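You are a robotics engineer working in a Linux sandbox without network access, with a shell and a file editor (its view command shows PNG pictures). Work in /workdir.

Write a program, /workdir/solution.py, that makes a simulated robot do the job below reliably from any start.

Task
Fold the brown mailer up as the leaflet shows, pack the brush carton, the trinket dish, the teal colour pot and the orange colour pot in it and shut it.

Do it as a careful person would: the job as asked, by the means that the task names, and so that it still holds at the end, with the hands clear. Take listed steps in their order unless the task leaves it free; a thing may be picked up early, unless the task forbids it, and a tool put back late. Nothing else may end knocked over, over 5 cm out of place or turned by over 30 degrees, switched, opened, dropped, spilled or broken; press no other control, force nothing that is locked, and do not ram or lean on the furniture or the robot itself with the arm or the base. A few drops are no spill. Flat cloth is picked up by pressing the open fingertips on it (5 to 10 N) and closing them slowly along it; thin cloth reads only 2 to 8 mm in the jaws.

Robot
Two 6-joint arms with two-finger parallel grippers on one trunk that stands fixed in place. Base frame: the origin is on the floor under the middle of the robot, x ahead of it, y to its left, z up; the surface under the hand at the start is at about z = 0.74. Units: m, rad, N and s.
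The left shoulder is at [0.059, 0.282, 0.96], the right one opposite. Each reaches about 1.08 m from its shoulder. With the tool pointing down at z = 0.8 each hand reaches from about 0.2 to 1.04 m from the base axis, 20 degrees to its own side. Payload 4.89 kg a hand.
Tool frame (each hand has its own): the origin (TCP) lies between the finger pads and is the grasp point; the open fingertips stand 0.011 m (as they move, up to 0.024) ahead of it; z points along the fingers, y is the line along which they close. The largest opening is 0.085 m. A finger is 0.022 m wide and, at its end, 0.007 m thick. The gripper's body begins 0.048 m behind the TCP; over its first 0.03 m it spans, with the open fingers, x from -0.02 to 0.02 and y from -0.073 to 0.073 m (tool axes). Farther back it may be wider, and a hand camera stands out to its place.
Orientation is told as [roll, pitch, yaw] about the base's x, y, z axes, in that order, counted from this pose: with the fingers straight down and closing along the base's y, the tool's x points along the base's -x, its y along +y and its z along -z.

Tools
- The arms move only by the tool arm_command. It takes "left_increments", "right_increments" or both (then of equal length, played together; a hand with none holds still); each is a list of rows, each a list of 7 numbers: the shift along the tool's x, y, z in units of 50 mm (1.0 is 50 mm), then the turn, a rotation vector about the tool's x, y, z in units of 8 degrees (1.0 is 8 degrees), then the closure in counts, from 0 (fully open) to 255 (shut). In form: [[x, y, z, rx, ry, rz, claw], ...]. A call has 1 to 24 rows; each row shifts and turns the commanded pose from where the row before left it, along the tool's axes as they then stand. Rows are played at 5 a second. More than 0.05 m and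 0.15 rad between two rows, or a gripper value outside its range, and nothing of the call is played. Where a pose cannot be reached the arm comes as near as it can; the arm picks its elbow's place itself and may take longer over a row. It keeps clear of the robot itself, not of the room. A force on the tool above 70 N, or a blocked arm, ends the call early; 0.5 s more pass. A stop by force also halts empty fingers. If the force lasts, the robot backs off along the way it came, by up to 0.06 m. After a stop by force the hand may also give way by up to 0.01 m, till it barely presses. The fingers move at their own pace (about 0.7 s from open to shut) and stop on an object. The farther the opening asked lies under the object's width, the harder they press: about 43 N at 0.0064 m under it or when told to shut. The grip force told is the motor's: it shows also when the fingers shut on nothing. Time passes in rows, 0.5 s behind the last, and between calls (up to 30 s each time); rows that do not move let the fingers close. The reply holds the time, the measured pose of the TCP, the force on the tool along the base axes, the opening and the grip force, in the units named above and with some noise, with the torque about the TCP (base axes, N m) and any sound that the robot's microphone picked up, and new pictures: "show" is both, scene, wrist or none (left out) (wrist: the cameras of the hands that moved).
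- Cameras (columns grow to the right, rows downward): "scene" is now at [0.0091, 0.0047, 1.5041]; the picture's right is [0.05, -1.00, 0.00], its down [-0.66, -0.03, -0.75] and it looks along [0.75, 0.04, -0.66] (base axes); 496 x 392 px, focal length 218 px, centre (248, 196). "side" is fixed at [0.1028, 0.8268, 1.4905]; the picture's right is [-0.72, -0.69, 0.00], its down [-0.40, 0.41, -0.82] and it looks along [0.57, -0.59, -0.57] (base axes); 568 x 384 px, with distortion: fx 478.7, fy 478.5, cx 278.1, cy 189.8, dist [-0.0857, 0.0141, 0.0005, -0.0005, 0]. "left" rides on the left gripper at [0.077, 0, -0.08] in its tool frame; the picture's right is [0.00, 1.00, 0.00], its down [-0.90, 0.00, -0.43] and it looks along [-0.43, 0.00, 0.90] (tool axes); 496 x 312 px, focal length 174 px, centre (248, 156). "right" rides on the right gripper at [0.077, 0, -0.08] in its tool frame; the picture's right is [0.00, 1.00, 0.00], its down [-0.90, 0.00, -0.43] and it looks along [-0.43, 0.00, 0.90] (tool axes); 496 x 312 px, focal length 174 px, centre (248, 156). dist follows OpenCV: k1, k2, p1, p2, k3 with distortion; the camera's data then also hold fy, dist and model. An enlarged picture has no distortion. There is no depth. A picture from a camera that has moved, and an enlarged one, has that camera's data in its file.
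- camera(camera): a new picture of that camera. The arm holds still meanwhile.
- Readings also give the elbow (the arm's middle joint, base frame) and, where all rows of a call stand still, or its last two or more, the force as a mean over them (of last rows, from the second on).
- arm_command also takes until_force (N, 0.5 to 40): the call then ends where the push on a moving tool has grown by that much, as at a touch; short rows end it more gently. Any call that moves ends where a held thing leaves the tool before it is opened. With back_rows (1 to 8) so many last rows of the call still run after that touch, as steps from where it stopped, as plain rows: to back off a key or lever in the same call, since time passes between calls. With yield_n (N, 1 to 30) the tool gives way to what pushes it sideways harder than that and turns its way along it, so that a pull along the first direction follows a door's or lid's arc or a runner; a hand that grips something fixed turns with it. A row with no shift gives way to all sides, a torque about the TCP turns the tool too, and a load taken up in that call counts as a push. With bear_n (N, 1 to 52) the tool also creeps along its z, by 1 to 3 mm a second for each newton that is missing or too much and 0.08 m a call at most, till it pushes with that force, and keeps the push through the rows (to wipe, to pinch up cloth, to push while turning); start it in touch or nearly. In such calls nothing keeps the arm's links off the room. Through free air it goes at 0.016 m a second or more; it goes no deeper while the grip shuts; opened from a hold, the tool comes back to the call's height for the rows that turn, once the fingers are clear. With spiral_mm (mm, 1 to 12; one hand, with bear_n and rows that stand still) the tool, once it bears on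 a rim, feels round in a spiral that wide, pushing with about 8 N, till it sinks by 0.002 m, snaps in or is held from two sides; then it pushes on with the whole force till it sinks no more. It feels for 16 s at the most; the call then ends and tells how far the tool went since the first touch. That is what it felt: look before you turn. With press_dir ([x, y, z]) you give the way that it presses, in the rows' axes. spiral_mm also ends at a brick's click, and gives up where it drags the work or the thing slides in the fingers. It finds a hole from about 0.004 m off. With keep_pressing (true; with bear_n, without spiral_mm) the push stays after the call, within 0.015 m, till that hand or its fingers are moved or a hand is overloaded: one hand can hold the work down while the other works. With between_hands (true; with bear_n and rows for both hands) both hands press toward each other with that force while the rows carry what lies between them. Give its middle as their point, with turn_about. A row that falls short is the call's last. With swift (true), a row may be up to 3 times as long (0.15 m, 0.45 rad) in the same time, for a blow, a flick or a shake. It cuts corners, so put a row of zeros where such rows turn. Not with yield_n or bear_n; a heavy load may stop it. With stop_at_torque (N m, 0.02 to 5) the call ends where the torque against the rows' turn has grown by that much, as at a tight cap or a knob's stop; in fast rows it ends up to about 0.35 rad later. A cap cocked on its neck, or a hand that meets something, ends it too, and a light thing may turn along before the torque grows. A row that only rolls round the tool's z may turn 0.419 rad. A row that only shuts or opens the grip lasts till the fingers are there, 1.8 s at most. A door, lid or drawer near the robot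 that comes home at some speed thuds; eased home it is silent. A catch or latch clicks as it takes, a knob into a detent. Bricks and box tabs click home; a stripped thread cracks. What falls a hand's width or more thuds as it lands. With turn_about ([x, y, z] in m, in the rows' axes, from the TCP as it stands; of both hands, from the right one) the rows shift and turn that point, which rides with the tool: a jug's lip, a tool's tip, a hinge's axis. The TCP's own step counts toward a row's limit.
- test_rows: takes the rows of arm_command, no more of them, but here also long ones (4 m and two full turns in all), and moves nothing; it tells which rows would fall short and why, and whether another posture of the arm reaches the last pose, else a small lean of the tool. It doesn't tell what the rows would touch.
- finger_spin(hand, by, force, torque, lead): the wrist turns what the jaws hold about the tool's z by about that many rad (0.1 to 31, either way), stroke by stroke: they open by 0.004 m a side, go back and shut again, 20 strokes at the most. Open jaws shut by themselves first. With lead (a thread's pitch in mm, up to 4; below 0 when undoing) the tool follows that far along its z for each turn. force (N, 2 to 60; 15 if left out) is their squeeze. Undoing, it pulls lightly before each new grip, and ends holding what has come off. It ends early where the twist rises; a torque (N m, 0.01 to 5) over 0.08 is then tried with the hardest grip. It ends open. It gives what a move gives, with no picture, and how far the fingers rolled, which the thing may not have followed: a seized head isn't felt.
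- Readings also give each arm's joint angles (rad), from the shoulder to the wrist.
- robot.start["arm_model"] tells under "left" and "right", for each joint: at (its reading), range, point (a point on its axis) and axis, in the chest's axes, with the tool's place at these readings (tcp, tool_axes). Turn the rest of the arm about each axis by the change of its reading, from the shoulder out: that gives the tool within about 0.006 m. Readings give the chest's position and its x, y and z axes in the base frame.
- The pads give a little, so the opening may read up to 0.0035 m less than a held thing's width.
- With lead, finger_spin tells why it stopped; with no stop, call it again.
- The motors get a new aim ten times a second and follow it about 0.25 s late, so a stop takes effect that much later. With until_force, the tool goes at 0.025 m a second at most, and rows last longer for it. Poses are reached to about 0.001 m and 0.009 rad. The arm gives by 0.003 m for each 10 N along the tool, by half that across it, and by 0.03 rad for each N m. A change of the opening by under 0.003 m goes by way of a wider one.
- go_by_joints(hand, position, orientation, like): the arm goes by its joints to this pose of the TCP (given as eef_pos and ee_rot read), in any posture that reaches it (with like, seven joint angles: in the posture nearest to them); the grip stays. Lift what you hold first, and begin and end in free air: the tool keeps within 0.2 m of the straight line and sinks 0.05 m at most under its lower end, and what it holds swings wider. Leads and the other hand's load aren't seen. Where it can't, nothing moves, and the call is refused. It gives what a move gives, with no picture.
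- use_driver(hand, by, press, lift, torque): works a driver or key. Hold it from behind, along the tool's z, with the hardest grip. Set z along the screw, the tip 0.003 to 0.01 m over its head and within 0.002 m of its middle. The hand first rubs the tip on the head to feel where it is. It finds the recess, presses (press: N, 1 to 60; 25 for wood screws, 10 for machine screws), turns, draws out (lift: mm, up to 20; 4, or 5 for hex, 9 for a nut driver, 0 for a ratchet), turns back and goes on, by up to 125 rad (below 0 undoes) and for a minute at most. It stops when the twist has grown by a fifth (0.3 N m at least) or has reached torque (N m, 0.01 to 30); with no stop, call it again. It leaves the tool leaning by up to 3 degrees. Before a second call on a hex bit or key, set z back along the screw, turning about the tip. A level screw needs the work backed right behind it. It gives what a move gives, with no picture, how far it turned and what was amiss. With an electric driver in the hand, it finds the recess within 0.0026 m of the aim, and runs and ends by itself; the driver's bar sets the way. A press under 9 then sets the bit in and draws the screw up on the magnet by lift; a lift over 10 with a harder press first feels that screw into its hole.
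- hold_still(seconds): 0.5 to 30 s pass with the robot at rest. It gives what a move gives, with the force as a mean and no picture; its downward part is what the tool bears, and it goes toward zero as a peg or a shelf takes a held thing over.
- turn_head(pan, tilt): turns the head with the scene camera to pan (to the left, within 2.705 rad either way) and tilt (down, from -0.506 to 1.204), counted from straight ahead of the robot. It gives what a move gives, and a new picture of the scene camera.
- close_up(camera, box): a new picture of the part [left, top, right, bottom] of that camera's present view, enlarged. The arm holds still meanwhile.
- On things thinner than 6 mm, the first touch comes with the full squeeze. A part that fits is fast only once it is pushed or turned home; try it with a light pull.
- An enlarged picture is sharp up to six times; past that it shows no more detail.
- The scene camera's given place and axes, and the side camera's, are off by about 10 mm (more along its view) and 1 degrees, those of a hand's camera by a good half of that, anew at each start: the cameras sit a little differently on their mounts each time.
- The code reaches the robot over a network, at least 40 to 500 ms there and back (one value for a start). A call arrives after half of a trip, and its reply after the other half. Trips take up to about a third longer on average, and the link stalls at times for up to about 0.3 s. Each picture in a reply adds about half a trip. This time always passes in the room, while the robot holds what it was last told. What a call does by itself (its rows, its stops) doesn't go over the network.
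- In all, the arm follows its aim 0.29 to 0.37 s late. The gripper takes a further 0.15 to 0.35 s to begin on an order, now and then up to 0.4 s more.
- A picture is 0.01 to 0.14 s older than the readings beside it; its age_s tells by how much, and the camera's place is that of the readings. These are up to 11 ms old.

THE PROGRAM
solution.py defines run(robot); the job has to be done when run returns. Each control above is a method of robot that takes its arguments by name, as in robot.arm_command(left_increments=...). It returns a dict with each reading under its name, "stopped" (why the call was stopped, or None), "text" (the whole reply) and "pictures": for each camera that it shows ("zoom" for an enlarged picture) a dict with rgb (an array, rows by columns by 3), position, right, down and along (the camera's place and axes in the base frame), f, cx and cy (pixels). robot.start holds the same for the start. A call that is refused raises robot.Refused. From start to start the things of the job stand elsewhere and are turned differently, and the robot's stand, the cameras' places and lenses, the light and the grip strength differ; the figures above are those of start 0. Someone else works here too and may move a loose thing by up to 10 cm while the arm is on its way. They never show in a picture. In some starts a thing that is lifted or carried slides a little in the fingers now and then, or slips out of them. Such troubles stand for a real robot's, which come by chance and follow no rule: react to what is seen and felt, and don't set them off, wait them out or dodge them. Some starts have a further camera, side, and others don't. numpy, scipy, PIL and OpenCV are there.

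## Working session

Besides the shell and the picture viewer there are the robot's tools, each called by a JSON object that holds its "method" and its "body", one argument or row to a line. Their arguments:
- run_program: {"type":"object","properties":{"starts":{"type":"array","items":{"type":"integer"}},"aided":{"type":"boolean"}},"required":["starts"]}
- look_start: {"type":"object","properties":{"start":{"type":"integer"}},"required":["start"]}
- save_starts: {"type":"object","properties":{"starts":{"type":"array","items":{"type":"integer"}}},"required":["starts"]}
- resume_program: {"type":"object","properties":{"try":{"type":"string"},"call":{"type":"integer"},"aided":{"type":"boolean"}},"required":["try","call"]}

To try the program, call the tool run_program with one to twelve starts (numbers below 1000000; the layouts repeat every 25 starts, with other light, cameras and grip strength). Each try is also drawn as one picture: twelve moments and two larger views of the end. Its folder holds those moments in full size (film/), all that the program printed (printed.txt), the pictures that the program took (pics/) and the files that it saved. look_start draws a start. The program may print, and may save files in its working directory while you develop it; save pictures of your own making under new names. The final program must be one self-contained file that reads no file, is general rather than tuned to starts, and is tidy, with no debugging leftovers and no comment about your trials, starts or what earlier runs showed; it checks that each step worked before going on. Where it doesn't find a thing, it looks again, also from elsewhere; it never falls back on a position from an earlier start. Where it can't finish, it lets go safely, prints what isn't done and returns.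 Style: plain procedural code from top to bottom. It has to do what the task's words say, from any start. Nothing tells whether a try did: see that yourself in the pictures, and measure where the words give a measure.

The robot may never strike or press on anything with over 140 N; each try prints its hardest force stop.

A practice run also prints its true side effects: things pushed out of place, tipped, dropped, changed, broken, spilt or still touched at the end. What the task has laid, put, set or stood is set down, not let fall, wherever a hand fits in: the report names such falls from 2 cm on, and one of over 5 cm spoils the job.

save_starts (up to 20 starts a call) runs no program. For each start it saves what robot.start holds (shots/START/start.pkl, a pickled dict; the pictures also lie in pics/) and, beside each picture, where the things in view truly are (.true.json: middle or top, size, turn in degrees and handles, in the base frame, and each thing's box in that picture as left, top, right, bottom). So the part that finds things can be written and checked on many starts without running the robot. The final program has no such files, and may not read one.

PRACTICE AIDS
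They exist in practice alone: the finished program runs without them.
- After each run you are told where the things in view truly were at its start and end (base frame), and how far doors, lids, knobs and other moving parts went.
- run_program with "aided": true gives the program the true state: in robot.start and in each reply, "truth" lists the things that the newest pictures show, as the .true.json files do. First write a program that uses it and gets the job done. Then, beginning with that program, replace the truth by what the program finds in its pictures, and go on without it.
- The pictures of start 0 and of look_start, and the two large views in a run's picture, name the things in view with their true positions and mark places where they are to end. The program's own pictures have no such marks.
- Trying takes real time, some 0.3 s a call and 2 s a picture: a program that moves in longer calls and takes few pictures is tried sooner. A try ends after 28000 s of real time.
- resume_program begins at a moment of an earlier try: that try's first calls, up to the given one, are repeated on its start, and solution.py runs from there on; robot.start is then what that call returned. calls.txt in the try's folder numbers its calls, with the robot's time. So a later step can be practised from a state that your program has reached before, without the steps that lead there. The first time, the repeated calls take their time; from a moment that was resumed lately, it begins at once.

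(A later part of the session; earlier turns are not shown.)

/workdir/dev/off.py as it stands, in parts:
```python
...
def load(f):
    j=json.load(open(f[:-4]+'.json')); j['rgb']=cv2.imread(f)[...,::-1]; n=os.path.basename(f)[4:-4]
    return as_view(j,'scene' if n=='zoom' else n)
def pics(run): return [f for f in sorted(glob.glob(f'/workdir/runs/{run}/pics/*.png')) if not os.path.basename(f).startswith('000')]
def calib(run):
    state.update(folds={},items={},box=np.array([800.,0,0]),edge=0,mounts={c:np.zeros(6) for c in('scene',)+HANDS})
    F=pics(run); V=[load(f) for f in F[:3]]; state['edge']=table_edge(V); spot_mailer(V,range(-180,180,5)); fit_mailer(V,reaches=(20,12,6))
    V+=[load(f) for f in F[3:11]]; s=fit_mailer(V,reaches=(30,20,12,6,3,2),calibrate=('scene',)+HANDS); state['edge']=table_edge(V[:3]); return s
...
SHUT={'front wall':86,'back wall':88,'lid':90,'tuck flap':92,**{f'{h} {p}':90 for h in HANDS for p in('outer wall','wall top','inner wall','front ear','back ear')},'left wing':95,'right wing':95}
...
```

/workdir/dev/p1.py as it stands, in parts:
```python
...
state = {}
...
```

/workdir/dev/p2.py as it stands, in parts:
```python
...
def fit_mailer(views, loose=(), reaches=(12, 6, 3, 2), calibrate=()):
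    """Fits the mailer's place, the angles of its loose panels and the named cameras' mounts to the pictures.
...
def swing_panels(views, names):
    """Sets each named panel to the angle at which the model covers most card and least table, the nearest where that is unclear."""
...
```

```bash
cd /workdir; cat > /tmp/lid.py <<'E'
import sys
exec(open('/workdir/dev/off.py').read())
run=sys.argv[1]; box=[float(x) for x in sys.argv[2].split(',')]
calib(run); F=pics(run); F.sort(key=lambda f:int(os.path.basename(f).split('_')[0]))
Zs=[i for i,f in enumerate(F) if f.endswith('zoom.png')][-(5 if '139' in run else 3):]
state['box']=np.array(box); state['folds']=dict(SHUT); out=[]
for k,exp in zip(Zs,[{'back wall':90,'lid':74},{},{'lid':90},{},{'lid':90}]):
    V=[load(f) for f in F[k:k+3]]; state['folds'].update(exp); L=list(exp); sw=''
    if L: fit_mailer(V,L,(12,6)); swing_panels(V,L); sw=state['folds']['lid']
    s=fit_mailer(V,L)
    if L: out.append(f"bw{state['folds']['back wall']:.1f} swing{sw} lid{state['folds']['lid']:.1f} s{s:.2f}")
print(run,out)
E
for a in 137:662,1,1 138:665,1,-1 139:664,29,-1 140:660,-28,1 141:659,-40,1 142:662,3,1 143:661,1,2 144:660,0,1 150:663,-1,0 151:662,2,1; do OMP_NUM_THREADS=1 python /tmp/lid.py 094_start${a%%:*} ${a##*:} & done; wait; sed -n '/^def mark_places/,/^def match_edges/p' dev/p2.py | head -40
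```

```text
094_start151 ['bw92.0 swing78 lid76.4 s0.64', 'bw92.0 swing90 lid90.0 s0.66']
094_start142 ['bw92.1 swing78 lid76.2 s0.68', 'bw92.1 swing90 lid90.0 s0.64']
094_start144 ['bw92.1 swing78 lid75.8 s0.88', 'bw92.1 swing90 lid90.0 s0.87']
094_start141 ['bw91.9 swing78 lid77.0 s0.68', 'bw91.9 swing90 lid90.0 s0.66']
094_start140 ['bw92.2 swing78 lid75.4 s0.38', 'bw92.2 swing90 lid90.0 s0.38']
094_start138 ['bw91.1 swing78 lid77.9 s0.69', 'bw91.1 swing90 lid90.0 s0.66']
094_start150 ['bw92.0 swing78 lid75.1 s0.84', 'bw92.0 swing90 lid90.0 s0.82']
094_start143 ['bw92.1 swing78 lid76.7 s0.88', 'bw92.1 swing90 lid90.0 s0.86']
094_start137 ['bw92.2 swing78 lid75.2 s0.62', 'bw92.2 swing90 lid84.1 s0.63']
094_start139 ['bw92.2 swing78 lid76.2 s0.75', 'bw92.2 swing90 lid90.0 s0.75', 'bw92.2 swing90 lid90.0 s0.75']
def mark_places(box, folds):
    frames = panel_frames(box, folds)
    marks = np.concatenate([MARKS[name] @ axes + np.outer([1, 0, 0], origin) for name, (origin, axes) in frames.items()])
    return marks[:, 0], marks[:, 1], marks[:, 2]


def cover(view, outlines):
    """The pixels of a picture that some panels fill."""
    covered = np.zeros(view["rgb"].shape[:2], np.uint8)
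    for outline in outlines:
        cv2.fillPoly(covered, [np.int32(np.clip(project(view, outline) - 0.5, -1e4, 1e4) * 16)], 1, shift=4)
    return covered


def match_edges(view, reach):
```

```bash
cd /workdir && cat dev/p[0-9]*.py | cmp - solution.py && echo same && wc -l solution.py
```

```text
same
1656 solution.py
```

{"method": "run_program", "body": {
  "starts": [20,21,22,23,24,152,153,155,157,161]
}}

```text
start 20: the program ran to its end; ended at 207 s after 165 calls; force stops 0; side effects: none; picture: runs/095_start20/film.png
truly, at the start (base frame, m): brown mailer middle [0.87, -0.004, 0.741], turned 61.0 degrees; brush carton middle [0.856, 0.34, 0.749], turned 159.0 degrees; brown mailer inside top [0.867, -0.002, 0.742], turned 61.0 degrees; trinket dish middle [0.82, 0.246, 0.75], turned 45.0 degrees; colour pot middle [1.019, -0.293, 0.75], turned 148.0 degrees; colour pot middle [0.952, -0.299, 0.75], turned -118.0 degrees; brown mailer tuck flap middle [0.658, 0.116, 0.741], turned to -0.0 degrees (shut 90.0, open 0.0); brown mailer right lid wing middle [0.775, 0.167, 0.741], turned to 0.0 degrees (shut 90.0, open 0.0); brown mailer lid middle [0.727, 0.077, 0.741], turned to -0.0 degrees (shut 90.0, open 0.0); letter d block middle [0.78, 0.505, 0.76], turned 94.0 degrees; letter e block middle [0.78, 0.555, 0.76], turned -93.0 degrees; brown mailer left lid wing middle [0.674, -0.011, 0.741], turned to 0.0 degrees (shut 90.0, open 0.0); brown mailer right back ear middle [0.855, 0.134, 0.741], turned to 0.0 degrees (shut 90.0, open 0.0); letter a block middle [0.84, 0.505, 0.76], turned -85.0 degrees; brown mailer back wall middle [0.798, 0.037, 0.741], turned to -0.0 degrees (shut 90.0, open 0.0)
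truly, at the end (base frame, m): brown mailer middle [0.848, -0.062, 0.741], turned 6.0 degrees; brush carton middle [0.856, 0.34, 0.749], turned 159.0 degrees; brown mailer inside top [0.847, -0.058, 0.742], turned 6.0 degrees; trinket dish middle [0.745, 0.321, 0.75], turned 46.0 degrees; colour pot middle [1.019, -0.293, 0.75], turned 148.0 degrees; colour pot middle [0.952, -0.299, 0.75], turned -118.0 degrees; letter d block middle [0.78, 0.505, 0.76], turned 94.0 degrees; pouring collar middle [0.79, -0.45, 0.746], turned -90.0 degrees; letter e block middle [0.78, 0.555, 0.76], turned -93.0 degrees; plaster cup model middle [0.785, -0.545, 0.766], turned -90.0 degrees; letter h block middle [0.78, 0.605, 0.76], turned -87.0 degrees; letter a block middle [0.84, 0.505, 0.76], turned -85.0 degrees; letter a block middle [0.78, 0.655, 0.76], turned -94.0 degrees; letter m block middle [0.84, 0.555, 0.76], turned -92.0 degrees; type tray middle [0.81, 0.605, 0.745], turned -90.0 degrees; foot ring middle [0.79, -0.63, 0.745], turned -90.0 degrees
truly, parts that move: brown mailer tuck flap turns from 90 (shut) to 0 (open) degrees: -0 at the start, -0 to -0 on the way, 0 at the end; brown mailer right lid wing turns from 90 (shut) to 0 (open) degrees: 0 at the start, 0 to 0 on the way, 0 at the end; brown mailer lid turns from 90 (shut) to 0 (open) degrees: -0 at the start, -0 to 0.1 on the way, 0 at the end; brown mailer left lid wing turns from 90 (shut) to 0 (open) degrees: 0 at the start, -0.2 to 0 on the way, -0 at the end; brown mailer right back ear turns from 90 (shut) to 0 (open) degrees: 0 at the start, 0 to 0 on the way, 0 at the end; brown mailer back wall turns from 90 (shut) to 0 (open) degrees: -0 at the start, -0 to -0 on the way, -0 at the end; brown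 mailer left back ear turns from 90 (shut) to 0 (open) degrees: 0 at the start, 0 to 0.1 on the way, 0.1 at the end; brown mailer left outer wall turns from 90 (shut) to 0 (open) degrees: -0 at the start, -0 to -0 on the way, 0 at the end
bring_home: stopped in row 6 (left hand): the arm was blocked (hand on something outside); the commanded pose is now the measured one
bring_home: the mailer cannot be made out
bring_home: the mailer cannot be made out
bring_home: the mailer cannot be made out
bring_home: the mailer cannot be made out
Not done: bring home; raise front wall; fold back wall; fold ears right; fold ears left; fold side left; fold side right; pack teal pot; pack orange pot; pack brush carton; pack trinket dish; fold wing left; fold wing right; fold tuck flap; shut lid; press lid; step aside

start 21: the program ran to its end; ended at 317 s after 247 calls; force stops 0; side effects: none; picture: runs/095_start21/film.png
truly, at the start (base frame, m): brown mailer middle [0.859, 0.003, 0.741], turned 103.0 degrees; brush carton middle [0.8, 0.269, 0.749], turned 176.0 degrees; brown mailer inside top [0.855, 0.003, 0.742], turned 103.0 degrees; trinket dish middle [0.937, 0.274, 0.75], turned 105.0 degrees; colour pot middle [0.95, -0.322, 0.75], turned 138.0 degrees; colour pot middle [0.876, -0.314, 0.75], turned 176.0 degrees; brown mailer right lid wing middle [0.673, 0.066, 0.741], turned to 0.0 degrees (shut 90.0, open 0.0); brown mailer left lid wing middle [0.719, -0.134, 0.741], turned to 0.0 degrees (shut 90.0, open 0.0); brown mailer right back ear middle [0.754, 0.095, 0.741], turned to 0.0 degrees (shut 90.0, open 0.0); letter d block middle [0.73, 0.455, 0.76], turned 94.0 degrees; brown mailer tuck flap middle [0.621, -0.051, 0.741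], turned to -0.0 degrees (shut 90.0, open 0.0); brown mailer right inner wall middle [0.819, 0.175, 0.741], turned to 0.0 degrees (shut 90.0, open 0.0); brown mailer right wall top middle [0.826, 0.147, 0.741], turned to 0.0 degrees (shut 90.0, open 0.0); brown mailer lid middle [0.698, -0.034, 0.741], turned to -0.0 degrees (shut 90.0, open 0.0); brown mailer left back ear middle [0.805, -0.125, 0.741], turned to 0.0 degrees (shut 90.0, open 0.0); letter a block middle [0.79, 0.455, 0.76], turned -85.0 degrees
truly, at the end (base frame, m): brown mailer middle [0.714, -0.031, 0.757], turned -90.0 degrees; brush carton middle [0.8, 0.269, 0.749], turned 176.0 degrees; brown mailer inside top [0.718, -0.031, 0.757], turned -90.0 degrees; trinket dish middle [0.937, 0.274, 0.75], turned 105.0 degrees; colour pot middle [0.95, -0.322, 0.75], turned 138.0 degrees; colour pot middle [0.876, -0.314, 0.75], turned 176.0 degrees; letter d block middle [0.73, 0.455, 0.76], turned 94.0 degrees; letter e block middle [0.73, 0.505, 0.76], turned -93.0 degrees; pouring collar middle [0.74, -0.5, 0.746], turned -90.0 degrees; letter h block middle [0.73, 0.555, 0.76], turned -87.0 degrees; plaster cup model middle [0.735, -0.595, 0.766], turned -90.0 degrees; letter a block middle [0.73, 0.605, 0.76], turned -94.0 degrees; letter a block middle [0.79, 0.455, 0.76], turned -85.0 degrees; letter m block middle [0.79, 0.505, 0.76], turned -92.0 degrees; type tray middle [0.76, 0.555, 0.745], turned -90.0 degrees; brown mailer right front ear middle [0.661, -0.143, 0.798], turned to -9.6 degrees (shut 90.0, open 0.0)
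truly, parts that move: brown mailer right lid wing turns from 90 (shut) to 0 (open) degrees: 0 at the start, -0.3 to 0 on the way, -0.1 at the end; brown mailer left lid wing turns from 90 (shut) to 0 (open) degrees: 0 at the start, 0 to 0.8 on the way, 0.7 at the end; brown mailer right back ear turns from 90 (shut) to 0 (open) degrees: 0 at the start, 0 to 0.1 on the way, 0.1 at the end; brown mailer tuck flap turns from 90 (shut) to 0 (open) degrees: -0 at the start, -0 to 0.3 on the way, 0.3 at the end; brown mailer right inner wall turns from 90 (shut) to 0 (open) degrees: 0 at the start, 0 to 0 on the way, 0 at the end; brown mailer right wall top turns from 90 (shut) to 0 (open) degrees: 0 at the start, 0 to 0 on the way, 0 at the end; brown mailer lid turns from 90 (shut) to 0 (open) degrees: -0 at the start, -0.5 to 0.2 on the way, -0.2 at the end; brown mailer left back ear turns from 90 (shut) to 0 (open) degrees: 0 at the start, -0.1 to 1.4 on the way, 1.2 at the end
fold_back_wall: the lid has not lifted far enough off the table
fold_back_wall: the mailer cannot be made out
fold_back_wall: the mailer cannot be made out
fold_back_wall: the mailer cannot be made out
fold_back_wall: the mailer cannot be made out
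Not done: fold back wall; fold ears right; fold ears left; fold side left; fold side right; pack teal pot; pack orange pot; pack brush carton; pack trinket dish; fold wing left; fold wing right; fold tuck flap; shut lid; press lid; step aside

start 22: the program ran to its end; ended at 834 s after 546 calls; force stops 0; side effects: none; picture: runs/095_start22/film.png
truly, at the start (base frame, m): brown mailer middle [0.743, 0.011, 0.741], turned -74.0 degrees; brush carton middle [0.736, 0.283, 0.749], turned 176.0 degrees; brown mailer inside top [0.747, 0.013, 0.742], turned -74.0 degrees; trinket dish middle [0.951, 0.263, 0.75], turned -15.0 degrees; colour pot middle [0.936, -0.31, 0.75], turned -28.0 degrees; colour pot middle [0.94, -0.2, 0.75], turned 143.0 degrees; letter d block middle [0.68, 0.455, 0.76], turned 94.0 degrees; letter a block middle [0.74, 0.455, 0.76], turned -85.0 degrees; brown mailer left inner wall middle [0.694, 0.18, 0.741], turned to 0.0 degrees (shut 90.0, open 0.0); letter e block middle [0.68, 0.505, 0.76], turned -93.0 degrees; brown mailer right front ear middle [0.697, -0.12, 0.741], turned to -0.0 degrees (shut 90.0, open 0.0); pouring collar middle [0.69, -0.5, 0.746], turned -90.0 degrees; brown mailer right inner wall middle [0.793, -0.158, 0.741], turned to 0.0 degrees (shut 90.0, open 0.0); brown mailer left wall top middle [0.702, 0.153, 0.741], turned to 0.0 degrees (shut 90.0, open 0.0); mould key middle [0.785, -0.473, 0.748], turned -90.0 degrees; letter m block middle [0.74, 0.505, 0.76], turned -92.0 degrees
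truly, at the end (base frame, m): brown mailer middle [0.666, -0.025, 0.741], turned -87.0 degrees; brush carton middle [0.701, -0.002, 0.751], turned 93.0 degrees; brown mailer inside top [0.67, -0.025, 0.742], turned -87.0 degrees; trinket dish middle [0.654, -0.007, 0.752], turned -8.0 degrees; colour pot middle [0.691, -0.072, 0.752], turned -25.0 degrees; colour pot middle [0.648, -0.073, 0.752], turned 146.0 degrees; letter d block middle [0.68, 0.455, 0.76], turned 94.0 degrees; letter e block middle [0.68, 0.505, 0.76], turned -93.0 degrees; pouring collar middle [0.69, -0.5, 0.746], turned -90.0 degrees; letter h block middle [0.68, 0.555, 0.76], turned -87.0 degrees; letter a block middle [0.74, 0.455, 0.76], turned -85.0 degrees; plaster cup model middle [0.685, -0.595, 0.766], turned -90.0 degrees; letter m block middle [0.74, 0.505, 0.76], turned -92.0 degrees; letter a block middle [0.68, 0.605, 0.76], turned -94.0 degrees; type tray middle [0.71, 0.555, 0.745], turned -90.0 degrees; letter k block middle [0.74, 0.555, 0.76], turned -86.0 degrees
truly, parts that move: brown mailer left inner wall turns from 90 (shut) to 0 (open) degrees: 0 at the start, 0 to 107.9 on the way, 91.3 at the end; brown mailer right front ear turns from 90 (shut) to 0 (open) degrees: -0 at the start, -47.6 to 172 on the way, 89.5 at the end; brown mailer right inner wall turns from 90 (shut) to 0 (open) degrees: 0 at the start, 0 to 95 on the way, 91.5 at the end; brown mailer left wall top turns from 90 (shut) to 0 (open) degrees: 0 at the start, 0 to 100.6 on the way, 87.9 at the end; brown mailer front wall turns from 90 (shut) to 0 (open) degrees: 0 at the start, 0 to 157.6 on the way, 86 at the end; brown mailer left outer wall turns from 90 (shut) to 0 (open) degrees: -0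 at the start, -0.2 to 91 on the way, 89.5 at the end; brown mailer left front ear turns from 90 (shut) to 0 (open) degrees: -0 at the start, -47.6 to 165.1 on the way, 89.6 at the end; brown mailer back wall turns from 90 (shut) to 0 (open) degrees: -0 at the start, -0.2 to 155.5 on the way, 91.4 at the end
The mailer is folded, packed and shut.

start 23: the program ran to its end; ended at 1110 s after 799 calls; force stops 0; side effects: none; picture: runs/095_start23/film.png
truly, at the start (base frame, m): brown mailer middle [0.781, 0.063, 0.741], turned -127.0 degrees; brush carton middle [0.686, 0.31, 0.749], turned -46.0 degrees; brown mailer inside top [0.785, 0.061, 0.742], turned -127.0 degrees; trinket dish middle [0.874, 0.3, 0.75], turned -3.0 degrees; colour pot middle [0.764, -0.154, 0.75], turned -80.0 degrees; colour pot middle [0.906, -0.281, 0.75], turned 56.0 degrees; brown mailer left front ear middle [0.785, 0.202, 0.741], turned to -0.0 degrees (shut 90.0, open 0.0); brown mailer front wall middle [0.716, 0.113, 0.741], turned to 0.0 degrees (shut 90.0, open 0.0); letter d block middle [0.68, 0.505, 0.76], turned 94.0 degrees; brass thumb nut middle [0.83, 0.415, 0.746], turned -90.0 degrees; pouring collar middle [0.69, -0.45, 0.746], turned -90.0 degrees; letter a block middle [0.74, 0.505, 0.76], turned -85.0 degrees; mould key middle [0.785, -0.423, 0.748], turned -90.0 degrees; brown mailer left outer wall middle [0.853, 0.157, 0.741], turned to -0.0 degrees (shut 90.0, open 0.0); brown mailer left wall top middle [0.87, 0.18, 0.741], turned to 0.0 degrees (shut 90.0, open 0.0); brown mailer left inner wall middle [0.888, 0.203, 0.741], turned to 0.0 degrees (shut 90.0, open 0.0)
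truly, at the end (base frame, m): brown mailer middle [0.662, 0.003, 0.741], turned -89.0 degrees; brush carton middle [0.696, 0.024, 0.751], turned -89.0 degrees; trinket dish middle [0.65, 0.022, 0.752], turned 2.0 degrees; colour pot middle [0.691, -0.047, 0.752], turned -80.0 degrees; colour pot middle [0.641, -0.045, 0.752], turned 59.0 degrees; letter d block middle [0.68, 0.505, 0.76], turned 94.0 degrees; pouring collar middle [0.69, -0.45, 0.746], turned -90.0 degrees; plaster cup model middle [0.685, -0.545, 0.766], turned -90.0 degrees; letter e block middle [0.68, 0.555, 0.76], turned -93.0 degrees; letter a block middle [0.74, 0.505, 0.76], turned -85.0 degrees; letter m block middle [0.74, 0.555, 0.76], turned -92.0 degrees; foot ring middle [0.69, -0.63, 0.745], turned -90.0 degrees; type tray middle [0.71, 0.605, 0.745], turned -90.0 degrees; letter a block middle [0.68, 0.655, 0.76], turned -94.0 degrees; brass thumb nut middle [0.83, 0.415, 0.746], turned -90.0 degrees; mould key middle [0.84, -0.418, 0.748], turned -90.0 degrees
truly, parts that move: brown mailer left front ear turns from 90 (shut) to 0 (open) degrees: -0 at the start, -45.1 to 165.7 on the way, 89.7 at the end; brown mailer front wall turns from 90 (shut) to 0 (open) degrees: 0 at the start, 0 to 156.8 on the way, 85.9 at the end; brown mailer left outer wall turns from 90 (shut) to 0 (open) degrees: -0 at the start, -1.1 to 92.6 on the way, 89.5 at the end; brown mailer left wall top turns from 90 (shut) to 0 (open) degrees: 0 at the start, 0 to 88.3 on the way, 88.2 at the end; brown mailer left inner wall turns from 90 (shut) to 0 (open) degrees: 0 at the start, 0 to 107.1 on the way, 91 at the end; brown mailer right outer wall turns from 90 (shut) to 0 (open) degrees: -0 at the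 start, -0.1 to 91.7 on the way, 89.5 at the end; brown mailer right back ear turns from 90 (shut) to 0 (open) degrees: 0 at the start, -37.3 to 164.3 on the way, 89.4 at the end; brown mailer right wall top turns from 90 (shut) to 0 (open) degrees: 0 at the start, 0 to 90.6 on the way, 87 at the end
fold_back_wall: the front and back walls do not stand upright
pack: what the hand held has slipped out
The mailer is folded, packed and shut.

start 24: the program ran to its end; ended at 850 s after 553 calls; force stops 0; side effects: none; picture: runs/095_start24/film.png
truly, at the start (base frame, m): brown mailer middle [0.729, 0.036, 0.741], turned -84.0 degrees; brush carton middle [0.68, 0.417, 0.749], turned -10.0 degrees; brown mailer inside top [0.733, 0.036, 0.742], turned -84.0 degrees; trinket dish middle [0.949, 0.315, 0.75], turned -149.0 degrees; colour pot middle [0.893, -0.169, 0.75], turned -33.0 degrees; colour pot middle [0.801, -0.218, 0.75], turned 63.0 degrees; brown mailer right inner wall middle [0.747, -0.14, 0.741], turned to 0.0 degrees (shut 90.0, open 0.0); pouring collar middle [0.69, -0.4, 0.746], turned -90.0 degrees; mould key middle [0.785, -0.373, 0.748], turned -90.0 degrees; brown mailer right wall top middle [0.744, -0.111, 0.741], turned to 0.0 degrees (shut 90.0, open 0.0); brown mailer left front ear middle [0.636, 0.139, 0.741], turned to -0.0 degrees (shut 90.0, open 0.0); brown mailer left inner wall middle [0.71, 0.211, 0.741], turned to 0.0 degrees (shut 90.0, open 0.0); brown mailer right front ear middle [0.66, -0.085, 0.741], turned to -0.0 degrees (shut 90.0, open 0.0); brown mailer left wall top middle [0.713, 0.182, 0.741], turned to 0.0 degrees (shut 90.0, open 0.0); brown mailer right outer wall middle [0.741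, -0.082, 0.741], turned to 0.0 degrees (shut 90.0, open 0.0); mould key middle [0.84, -0.368, 0.748], turned -90.0 degrees
truly, at the end (base frame, m): brown mailer middle [0.665, 0.021, 0.741], turned -90.0 degrees; brush carton middle [0.699, 0.041, 0.751], turned -90.0 degrees; trinket dish middle [0.653, 0.04, 0.752], turned -148.0 degrees; colour pot middle [0.688, -0.027, 0.752], turned -33.0 degrees; colour pot middle [0.646, -0.027, 0.752], turned 62.0 degrees; plaster cup model middle [0.685, -0.495, 0.766], turned -90.0 degrees; pouring collar middle [0.69, -0.4, 0.746], turned -90.0 degrees; letter d block middle [0.68, 0.555, 0.76], turned 94.0 degrees; letter e block middle [0.68, 0.605, 0.76], turned -93.0 degrees; foot ring middle [0.69, -0.58, 0.745], turned -90.0 degrees; letter a block middle [0.74, 0.555, 0.76], turned -85.0 degrees; letter h block middle [0.68, 0.655, 0.76], turned -87.0 degrees; letter m block middle [0.74, 0.605, 0.76], turned -92.0 degrees; mould key middle [0.785, -0.373, 0.748], turned -90.0 degrees; type tray middle [0.71, 0.655, 0.745], turned -90.0 degrees; letter a block middle [0.68, 0.705, 0.76], turned -94.0 degrees
truly, parts that move: brown mailer right inner wall turns from 90 (shut) to 0 (open) degrees: 0 at the start, 0 to 105.3 on the way, 91.4 at the end; brown mailer right wall top turns from 90 (shut) to 0 (open) degrees: 0 at the start, 0 to 100 on the way, 87.9 at the end; brown mailer left front ear turns from 90 (shut) to 0 (open) degrees: -0 at the start, -44.1 to 168.7 on the way, 89.7 at the end; brown mailer left inner wall turns from 90 (shut) to 0 (open) degrees: 0 at the start, 0 to 105.7 on the way, 91.8 at the end; brown mailer right front ear turns from 90 (shut) to 0 (open) degrees: -0 at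 the start, -44.1 to 166.1 on the way, 89.6 at the end; brown mailer left wall top turns from 90 (shut) to 0 (open) degrees: 0 at the start, 0 to 97.5 on the way, 87.4 at the end; brown mailer right outer wall turns from 90 (shut) to 0 (open) degrees: 0 at the start, -0.1 to 91.3 on the way, 89.5 at the end; brown mailer front wall turns from 90 (shut) to 0 (open) degrees: 0 at the start, 0 to 156.7 on the way, 87.6 at the end
The mailer is folded, packed and shut.

start 152: the program ran to its end; ended at 841 s after 595 calls; force stops 0; side effects: none; picture: runs/095_start152/film.png
truly, at the start (base frame, m): brown mailer middle [0.772, -0.011, 0.741], turned -91.0 degrees; brush carton middle [0.738, 0.332, 0.749], turned 83.0 degrees; brown mailer inside top [0.776, -0.011, 0.742], turned -91.0 degrees; trinket dish middle [0.951, 0.301, 0.75], turned 9.0 degrees; colour pot middle [0.649, -0.206, 0.75], turned 171.0 degrees; colour pot middle [1.017, -0.181, 0.75], turned 29.0 degrees; brown mailer left front ear middle [0.693, 0.104, 0.741], turned to -0.0 degrees (shut 90.0, open 0.0); brown mailer left inner wall middle [0.776, 0.165, 0.741], turned to 0.0 degrees (shut 90.0, open 0.0); brown mailer left wall top middle [0.775, 0.136, 0.741], turned to 0.0 degrees (shut 90.0, open 0.0); brown mailer left outer wall middle [0.775, 0.107, 0.741], turned to -0.0 degrees (shut 90.0, open 0.0); brown mailer front wall middle [0.689, -0.009, 0.741], turned to 0.0 degrees (shut 90.0, open 0.0); brown mailer right inner wall middle [0.768, -0.187, 0.741], turned to 0.0 degrees (shut 90.0, open 0.0); brown mailer right front ear middle [0.688, -0.122, 0.741], turned to -0.0 degrees (shut 90.0, open 0.0); brown mailer right wall top middle [0.769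, -0.158, 0.741], turned to 0.0 degrees (shut 90.0, open 0.0); letter d block middle [0.68, 0.505, 0.76], turned 94.0 degrees; brown mailer right outer wall middle [0.769, -0.129, 0.741], turned to -0.0 degrees (shut 90.0, open 0.0)
truly, at the end (base frame, m): brown mailer middle [0.663, 0.0, 0.741], turned -91.0 degrees; brush carton middle [0.698, 0.024, 0.751], turned -90.0 degrees; brown mailer inside top [0.667, 0.0, 0.742], turned -91.0 degrees; trinket dish middle [0.649, 0.019, 0.752], turned 8.0 degrees; colour pot middle [0.683, -0.048, 0.752], turned 170.0 degrees; colour pot middle [0.642, -0.049, 0.752], turned 28.0 degrees; letter d block middle [0.68, 0.505, 0.76], turned 94.0 degrees; pouring collar middle [0.69, -0.45, 0.746], turned -90.0 degrees; plaster cup model middle [0.685, -0.545, 0.766], turned -90.0 degrees; letter e block middle [0.68, 0.555, 0.76], turned -93.0 degrees; letter a block middle [0.74, 0.505, 0.76], turned -85.0 degrees; letter m block middle [0.74, 0.555, 0.76], turned -92.0 degrees; type tray middle [0.71, 0.605, 0.745], turned -90.0 degrees; letter a block middle [0.68, 0.655, 0.76], turned -94.0 degrees; foot ring middle [0.69, -0.63, 0.745], turned -90.0 degrees; mould key middle [0.785, -0.423, 0.748], turned -90.0 degrees
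truly, parts that move: brown mailer left front ear turns from 90 (shut) to 0 (open) degrees: -0 at the start, -45.8 to 170.8 on the way, 89.8 at the end; brown mailer left inner wall turns from 90 (shut) to 0 (open) degrees: 0 at the start, 0 to 107.6 on the way, 92.2 at the end; brown mailer left wall top turns from 90 (shut) to 0 (open) degrees: 0 at the start, 0 to 87.3 on the way, 87 at the end; brown mailer left outer wall turns from 90 (shut) to 0 (open) degrees: -0 at the start, -0.2 to 92.4 on the way, 89.5 at the end; brown mailer front wall turns from 90 (shut) to 0 (open) degrees: 0 at the start, 0 to 157.1 on the way, 85.7 at the end; brown mailer right inner wall turns from 90 (shut) to 0 (open) degrees: 0 at the start, 0 to 105.4 on the way, 91.5 at the end; brown mailer right front ear turns from 90 (shut) to 0 (open) degrees: -0 at the start, -45.8 to 164.7 on the way, 89.5 at the end; brown mailer right wall top turns from 90 (shut) to 0 (open) degrees: 0 at the start, 0 to 92.2 on the way, 87.7 at the end
The mailer is folded, packed and shut.

start 153: the program ran to its end; ended at 988 s after 610 calls; force stops 0; side effects: none; picture: runs/095_start153/film.png
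truly, at the start (base frame, m): brown mailer middle [0.86, -0.097, 0.741], turned 88.0 degrees; brush carton middle [0.964, 0.169, 0.749], turned 20.0 degrees; brown mailer inside top [0.856, -0.097, 0.742], turned 88.0 degrees; trinket dish middle [0.889, 0.25, 0.75], turned -95.0 degrees; colour pot middle [1.023, -0.34, 0.75], turned -57.0 degrees; colour pot middle [0.831, -0.352, 0.75], turned 15.0 degrees; brown mailer left lid wing middle [0.69, -0.193, 0.741], turned to 0.0 degrees (shut 90.0, open 0.0); brown mailer tuck flap middle [0.617, -0.088, 0.741], turned to -0.0 degrees (shut 90.0, open 0.0); brown mailer lid middle [0.695, -0.091, 0.741], turned to -0.0 degrees (shut 90.0, open 0.0); brown mailer left back ear middle [0.775, -0.207, 0.741], turned to 0.0 degrees (shut 90.0, open 0.0); brown mailer back wall middle [0.777, -0.094, 0.741], turned to -0.0 degrees (shut 90.0, open 0.0); letter d block middle [0.73, 0.405, 0.76], turned 94.0 degrees; brown mailer left inner wall middle [0.854, -0.273, 0.741], turned to 0.0 degrees (shut 90.0, open 0.0); brown mailer left wall top middle [0.855, -0.244, 0.741], turned to 0.0 degrees (shut 90.0, open 0.0); brown mailer right lid wing middle [0.697, 0.012, 0.741], turned to 0.0 degrees (shut 90.0, open 0.0); brown mailer left outer wall middle [0.856, -0.215, 0.741], turned to -0.0 degrees (shut 90.0, open 0.0)
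truly, at the end (base frame, m): brown mailer middle [0.709, -0.039, 0.741], turned -90.0 degrees; brush carton middle [0.743, -0.02, 0.751], turned -90.0 degrees; brown mailer inside top [0.713, -0.039, 0.742], turned -90.0 degrees; trinket dish middle [0.695, -0.022, 0.752], turned -50.0 degrees; colour pot middle [0.733, -0.088, 0.752], turned -53.0 degrees; colour pot middle [0.688, -0.088, 0.752], turned 16.0 degrees; letter d block middle [0.73, 0.405, 0.76], turned 94.0 degrees; letter e block middle [0.73, 0.455, 0.76], turned -93.0 degrees; letter a block middle [0.73, 0.555, 0.76], turned -94.0 degrees; pouring collar middle [0.74, -0.55, 0.746], turned -90.0 degrees; type tray middle [0.76, 0.505, 0.745], turned -90.0 degrees; letter a block middle [0.79, 0.405, 0.76], turned -85.0 degrees; letter m block middle [0.79, 0.455, 0.76], turned -92.0 degrees; letter k block middle [0.79, 0.505, 0.76], turned -86.0 degrees; plaster cup model middle [0.735, -0.645, 0.766], turned -90.0 degrees; brown mailer right front ear middle [0.676, -0.128, 0.768], turned to 89.5 degrees (shut 90.0, open 0.0)
truly, parts that move: brown mailer left lid wing turns from 90 (shut) to 0 (open) degrees: 0 at the start, -0.2 to 168.7 on the way, 97.2 at the end; brown mailer tuck flap turns from 90 (shut) to 0 (open) degrees: -0 at the start, -0 to 107.1 on the way, 89.6 at the end; brown mailer lid turns from 90 (shut) to 0 (open) degrees: -0 at the start, -8.9 to 89.6 on the way, 89.6 at the end; brown mailer left back ear turns from 90 (shut) to 0 (open) degrees: 0 at the start, -45.2 to 164.6 on the way, 89.5 at the end; brown mailer back wall turns from 90 (shut) to 0 (open) degrees: -0 at the start, -0.2 to 156.5 on the way, 90.5 at the end; brown mailer left inner wall turns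 from 90 (shut) to 0 (open) degrees: 0 at the start, 0 to 107.3 on the way, 91.4 at the end; brown mailer left wall top turns from 90 (shut) to 0 (open) degrees: 0 at the start, 0 to 100.9 on the way, 87.9 at the end; brown mailer right lid wing turns from 90 (shut) to 0 (open) degrees: 0 at the start, 0 to 163.3 on the way, 94.2 at the end
The mailer is folded, packed and shut.

start 155: the program ran to its end; ended at 1135 s after 608 calls; force stops 0; side effects: none; picture: runs/095_start155/film.png
truly, at the start (base frame, m): brown mailer middle [0.848, 0.089, 0.741], turned 115.0 degrees; brush carton middle [0.695, 0.354, 0.749], turned -12.0 degrees; brown mailer inside top [0.844, 0.088, 0.742], turned 115.0 degrees; trinket dish middle [0.662, 0.243, 0.75], turned -170.0 degrees; colour pot middle [0.9, -0.224, 0.75], turned -86.0 degrees; colour pot middle [0.767, -0.315, 0.75], turned 83.0 degrees; brown mailer tuck flap middle [0.627, -0.014, 0.741], turned to -0.0 degrees (shut 90.0, open 0.0); brown mailer left lid wing middle [0.74, -0.075, 0.741], turned to 0.0 degrees (shut 90.0, open 0.0); brown mailer lid middle [0.698, 0.019, 0.741], turned to -0.0 degrees (shut 90.0, open 0.0); brown mailer right lid wing middle [0.653, 0.111, 0.741], turned to 0.0 degrees (shut 90.0, open 0.0); brown mailer right back ear middle [0.726, 0.157, 0.741], turned to 0.0 degrees (shut 90.0, open 0.0); brown mailer right inner wall middle [0.773, 0.249, 0.741], turned to 0.0 degrees (shut 90.0, open 0.0); letter d block middle [0.68, 0.505, 0.76], turned 94.0 degrees; brown mailer right wall top middle [0.785, 0.223, 0.741], turned to 0.0 degrees (shut 90.0, open 0.0); brown mailer left back ear middle [0.822, -0.047, 0.741], turned to 0.0 degrees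 (shut 90.0, open 0.0); brown mailer right outer wall middle [0.797, 0.196, 0.741], turned to -0.0 degrees (shut 90.0, open 0.0)
truly, at the end (base frame, m): brown mailer middle [0.663, -0.001, 0.741], turned -90.0 degrees; brush carton middle [0.697, 0.019, 0.751], turned -91.0 degrees; brown mailer inside top [0.667, -0.001, 0.742], turned -90.0 degrees; trinket dish middle [0.65, 0.017, 0.752], turned -176.0 degrees; colour pot middle [0.684, -0.051, 0.752], turned -83.0 degrees; colour pot middle [0.642, -0.05, 0.752], turned 82.0 degrees; letter d block middle [0.68, 0.505, 0.76], turned 94.0 degrees; pouring collar middle [0.69, -0.45, 0.746], turned -90.0 degrees; plaster cup model middle [0.685, -0.545, 0.766], turned -90.0 degrees; letter e block middle [0.68, 0.555, 0.76], turned -93.0 degrees; letter h block middle [0.68, 0.605, 0.76], turned -87.0 degrees; letter a block middle [0.74, 0.505, 0.76], turned -85.0 degrees; letter m block middle [0.74, 0.555, 0.76], turned -92.0 degrees; type tray middle [0.71, 0.605, 0.745], turned -90.0 degrees; foot ring middle [0.69, -0.63, 0.745], turned -90.0 degrees; letter a block middle [0.68, 0.655, 0.76], turned -94.0 degrees
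truly, parts that move: brown mailer tuck flap turns from 90 (shut) to 0 (open) degrees: -0 at the start, -0 to 108.5 on the way, 90.5 at the end; brown mailer left lid wing turns from 90 (shut) to 0 (open) degrees: 0 at the start, 0 to 164.8 on the way, 95.4 at the end; brown mailer lid turns from 90 (shut) to 0 (open) degrees: -0 at the start, -8.4 to 88.8 on the way, 88.8 at the end; brown mailer right lid wing turns from 90 (shut) to 0 (open) degrees: 0 at the start, -0.3 to 166.1 on the way, 96.2 at the end; brown mailer right back ear turns from 90 (shut) to 0 (open) degrees: 0 at the start, -41.6 to 156 on the way, 89.5 at the end; brown mailer right inner wall turns from 90 (shut) to 0 (open) degrees: 0 at the start, 0 to 97.2 on the way, 91.7 at the end; brown mailer right wall top turns from 90 (shut) to 0 (open) degrees: 0 at the start, 0 to 101.9 on the way, 87.6 at the end; brown mailer left back ear turns from 90 (shut) to 0 (open) degrees: 0 at the start, -41.6 to 158.1 on the way, 89.5 at the end
The mailer is folded, packed and shut.

start 157: the program ran to its end; ended at 1068 s after 636 calls; force stops 0; side effects: none; picture: runs/095_start157/film.png
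truly, at the start (base frame, m): brown mailer middle [0.838, 0.059, 0.741], turned 87.0 degrees; brush carton middle [0.745, 0.313, 0.749], turned -151.0 degrees; brown mailer inside top [0.834, 0.059, 0.742], turned 87.0 degrees; trinket dish middle [0.985, 0.229, 0.75], turned 167.0 degrees; colour pot middle [0.709, -0.234, 0.75], turned -116.0 degrees; colour pot middle [0.969, -0.379, 0.75], turned 167.0 degrees; brown mailer right lid wing middle [0.677, 0.171, 0.741], turned to 0.0 degrees (shut 90.0, open 0.0); letter d block middle [0.73, 0.455, 0.76], turned 94.0 degrees; brown mailer right back ear middle [0.763, 0.176, 0.741], turned to 0.0 degrees (shut 90.0, open 0.0); letter e block middle [0.73, 0.505, 0.76], turned -93.0 degrees; letter a block middle [0.79, 0.455, 0.76], turned -85.0 degrees; brown mailer left lid wing middle [0.665, -0.034, 0.741], turned to 0.0 degrees (shut 90.0, open 0.0); letter m block middle [0.79, 0.505, 0.76], turned -92.0 degrees; brown mailer tuck flap middle [0.594, 0.072, 0.741], turned to -0.0 degrees (shut 90.0, open 0.0); brown mailer left back ear middle [0.75, -0.049, 0.741], turned to 0.0 degrees (shut 90.0, open 0.0); brown mailer right inner wall middle [0.847, 0.235, 0.741], turned to 0.0 degrees (shut 90.0, open 0.0)
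truly, at the end (base frame, m): brown mailer middle [0.711, -0.031, 0.741], turned -91.0 degrees; brush carton middle [0.745, -0.011, 0.751], turned 90.0 degrees; brown mailer inside top [0.715, -0.031, 0.742], turned -91.0 degrees; trinket dish middle [0.698, -0.014, 0.752], turned 167.0 degrees; colour pot middle [0.732, -0.079, 0.752], turned -116.0 degrees; colour pot middle [0.689, -0.081, 0.752], turned 168.0 degrees; letter d block middle [0.73, 0.455, 0.76], turned 94.0 degrees; pouring collar middle [0.74, -0.5, 0.746], turned -90.0 degrees; plaster cup model middle [0.735, -0.595, 0.766], turned -90.0 degrees; letter a block middle [0.79, 0.455, 0.76], turned -85.0 degrees; letter m block middle [0.79, 0.505, 0.76], turned -92.0 degrees; type tray middle [0.76, 0.555, 0.745], turned -90.0 degrees; letter k block middle [0.79, 0.555, 0.76], turned -86.0 degrees; letter d block middle [0.79, 0.605, 0.76], turned 87.0 degrees; mould key middle [0.835, -0.473, 0.748], turned -90.0 degrees; brown mailer right front ear middle [0.677, -0.12, 0.768], turned to 89.5 degrees (shut 90.0, open 0.0)
truly, parts that move: brown mailer right lid wing turns from 90 (shut) to 0 (open) degrees: 0 at the start, -0.4 to 165.9 on the way, 95.7 at the end; brown mailer right back ear turns from 90 (shut) to 0 (open) degrees: 0 at the start, -40.6 to 165.5 on the way, 89.5 at the end; brown mailer left lid wing turns from 90 (shut) to 0 (open) degrees: 0 at the start, -0.4 to 166.1 on the way, 95.8 at the end; brown mailer tuck flap turns from 90 (shut) to 0 (open) degrees: -0 at the start, -0 to 112.3 on the way, 88.7 at the end; brown mailer left back ear turns from 90 (shut) to 0 (open) degrees: 0 at the start, -40.6 to 164.3 on the way, 89.5 at the end; brown mailer right inner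 wall turns from 90 (shut) to 0 (open) degrees: 0 at the start, 0 to 95.7 on the way, 92.2 at the end; brown mailer lid turns from 90 (shut) to 0 (open) degrees: -0 at the start, -8.2 to 90.5 on the way, 90.4 at the end; brown mailer back wall turns from 90 (shut) to 0 (open) degrees: -0 at the start, -0 to 155.5 on the way, 90 at the end
The mailer is folded, packed and shut.

start 161: the program ran to its end; ended at 1146 s after 710 calls; force stops 0; side effects: none; picture: runs/095_start161/film.png
truly, at the start (base frame, m): brown mailer middle [0.8, 0.021, 0.741], turned 144.0 degrees; brush carton middle [0.977, 0.278, 0.749], turned -171.0 degrees; brown mailer inside top [0.797, 0.018, 0.742], turned 144.0 degrees; trinket dish middle [0.871, 0.229, 0.75], turned -143.0 degrees; colour pot middle [0.865, -0.387, 0.75], turned 134.0 degrees; colour pot middle [0.893, -0.287, 0.75], turned -119.0 degrees; brown mailer tuck flap middle [0.656, -0.176, 0.741], turned to -0.0 degrees (shut 90.0, open 0.0); brown mailer right lid wing middle [0.619, -0.053, 0.741], turned to 0.0 degrees (shut 90.0, open 0.0); brown mailer lid middle [0.703, -0.112, 0.741], turned to -0.0 degrees (shut 90.0, open 0.0); brown mailer left lid wing middle [0.785, -0.174, 0.741], turned to 0.0 degrees (shut 90.0, open 0.0); brown mailer right back ear middle [0.661, 0.022, 0.741], turned to 0.0 degrees (shut 90.0, open 0.0); brown mailer back wall middle [0.751, -0.046, 0.741], turned to -0.0 degrees (shut 90.0, open 0.0); letter a block middle [0.73, 0.605, 0.76], turned -94.0 degrees; letter h block middle [0.73, 0.555, 0.76], turned -87.0 degrees; letter e block middle [0.73, 0.505, 0.76], turned -93.0 degrees; brown mailer left back ear middle [0.843, -0.111, 0.741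], turned to 0.0 degrees (shut 90.0, open 0.0)
truly, at the end (base frame, m): brown mailer middle [0.707, -0.028, 0.741], turned -89.0 degrees; brush carton middle [0.742, -0.007, 0.751], turned 91.0 degrees; brown mailer inside top [0.711, -0.028, 0.742], turned -89.0 degrees; trinket dish middle [0.693, -0.011, 0.752], turned -142.0 degrees; colour pot middle [0.731, -0.075, 0.752], turned 136.0 degrees; colour pot middle [0.687, -0.078, 0.752], turned -116.0 degrees; letter d block middle [0.73, 0.455, 0.76], turned 94.0 degrees; letter e block middle [0.73, 0.505, 0.76], turned -93.0 degrees; pouring collar middle [0.74, -0.5, 0.746], turned -90.0 degrees; letter h block middle [0.73, 0.555, 0.76], turned -87.0 degrees; plaster cup model middle [0.735, -0.595, 0.766], turned -90.0 degrees; letter a block middle [0.79, 0.455, 0.76], turned -85.0 degrees; letter m block middle [0.79, 0.505, 0.76], turned -92.0 degrees; type tray middle [0.76, 0.555, 0.745], turned -90.0 degrees; letter k block middle [0.79, 0.555, 0.76], turned -86.0 degrees; mould key middle [0.835, -0.473, 0.748], turned -90.0 degrees
truly, parts that move: brown mailer tuck flap turns from 90 (shut) to 0 (open) degrees: -0 at the start, -0 to 110 on the way, 90.1 at the end; brown mailer right lid wing turns from 90 (shut) to 0 (open) degrees: 0 at the start, -0.2 to 164.3 on the way, 94.3 at the end; brown mailer lid turns from 90 (shut) to 0 (open) degrees: -0 at the start, -8.2 to 89.2 on the way, 89.2 at the end; brown mailer left lid wing turns from 90 (shut) to 0 (open) degrees: 0 at the start, 0 to 161.8 on the way, 93.2 at the end; brown mailer right back ear turns from 90 (shut) to 0 (open) degrees: 0 at the start, -47.5 to 160.1 on the way, 89.4 at the end; brown mailer back wall turns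 from 90 (shut) to 0 (open) degrees: -0 at the start, -0.1 to 157.2 on the way, 91.4 at the end; brown mailer left back ear turns from 90 (shut) to 0 (open) degrees: 0 at the start, -47.5 to 150.8 on the way, 89.5 at the end; brown mailer right outer wall turns from 90 (shut) to 0 (open) degrees: -0 at the start, -0.2 to 91 on the way, 89.5 at the end
fold_side: the left wall does not stay upright
pack: what the hand held has slipped out
The mailer is folded, packed and shut.
```

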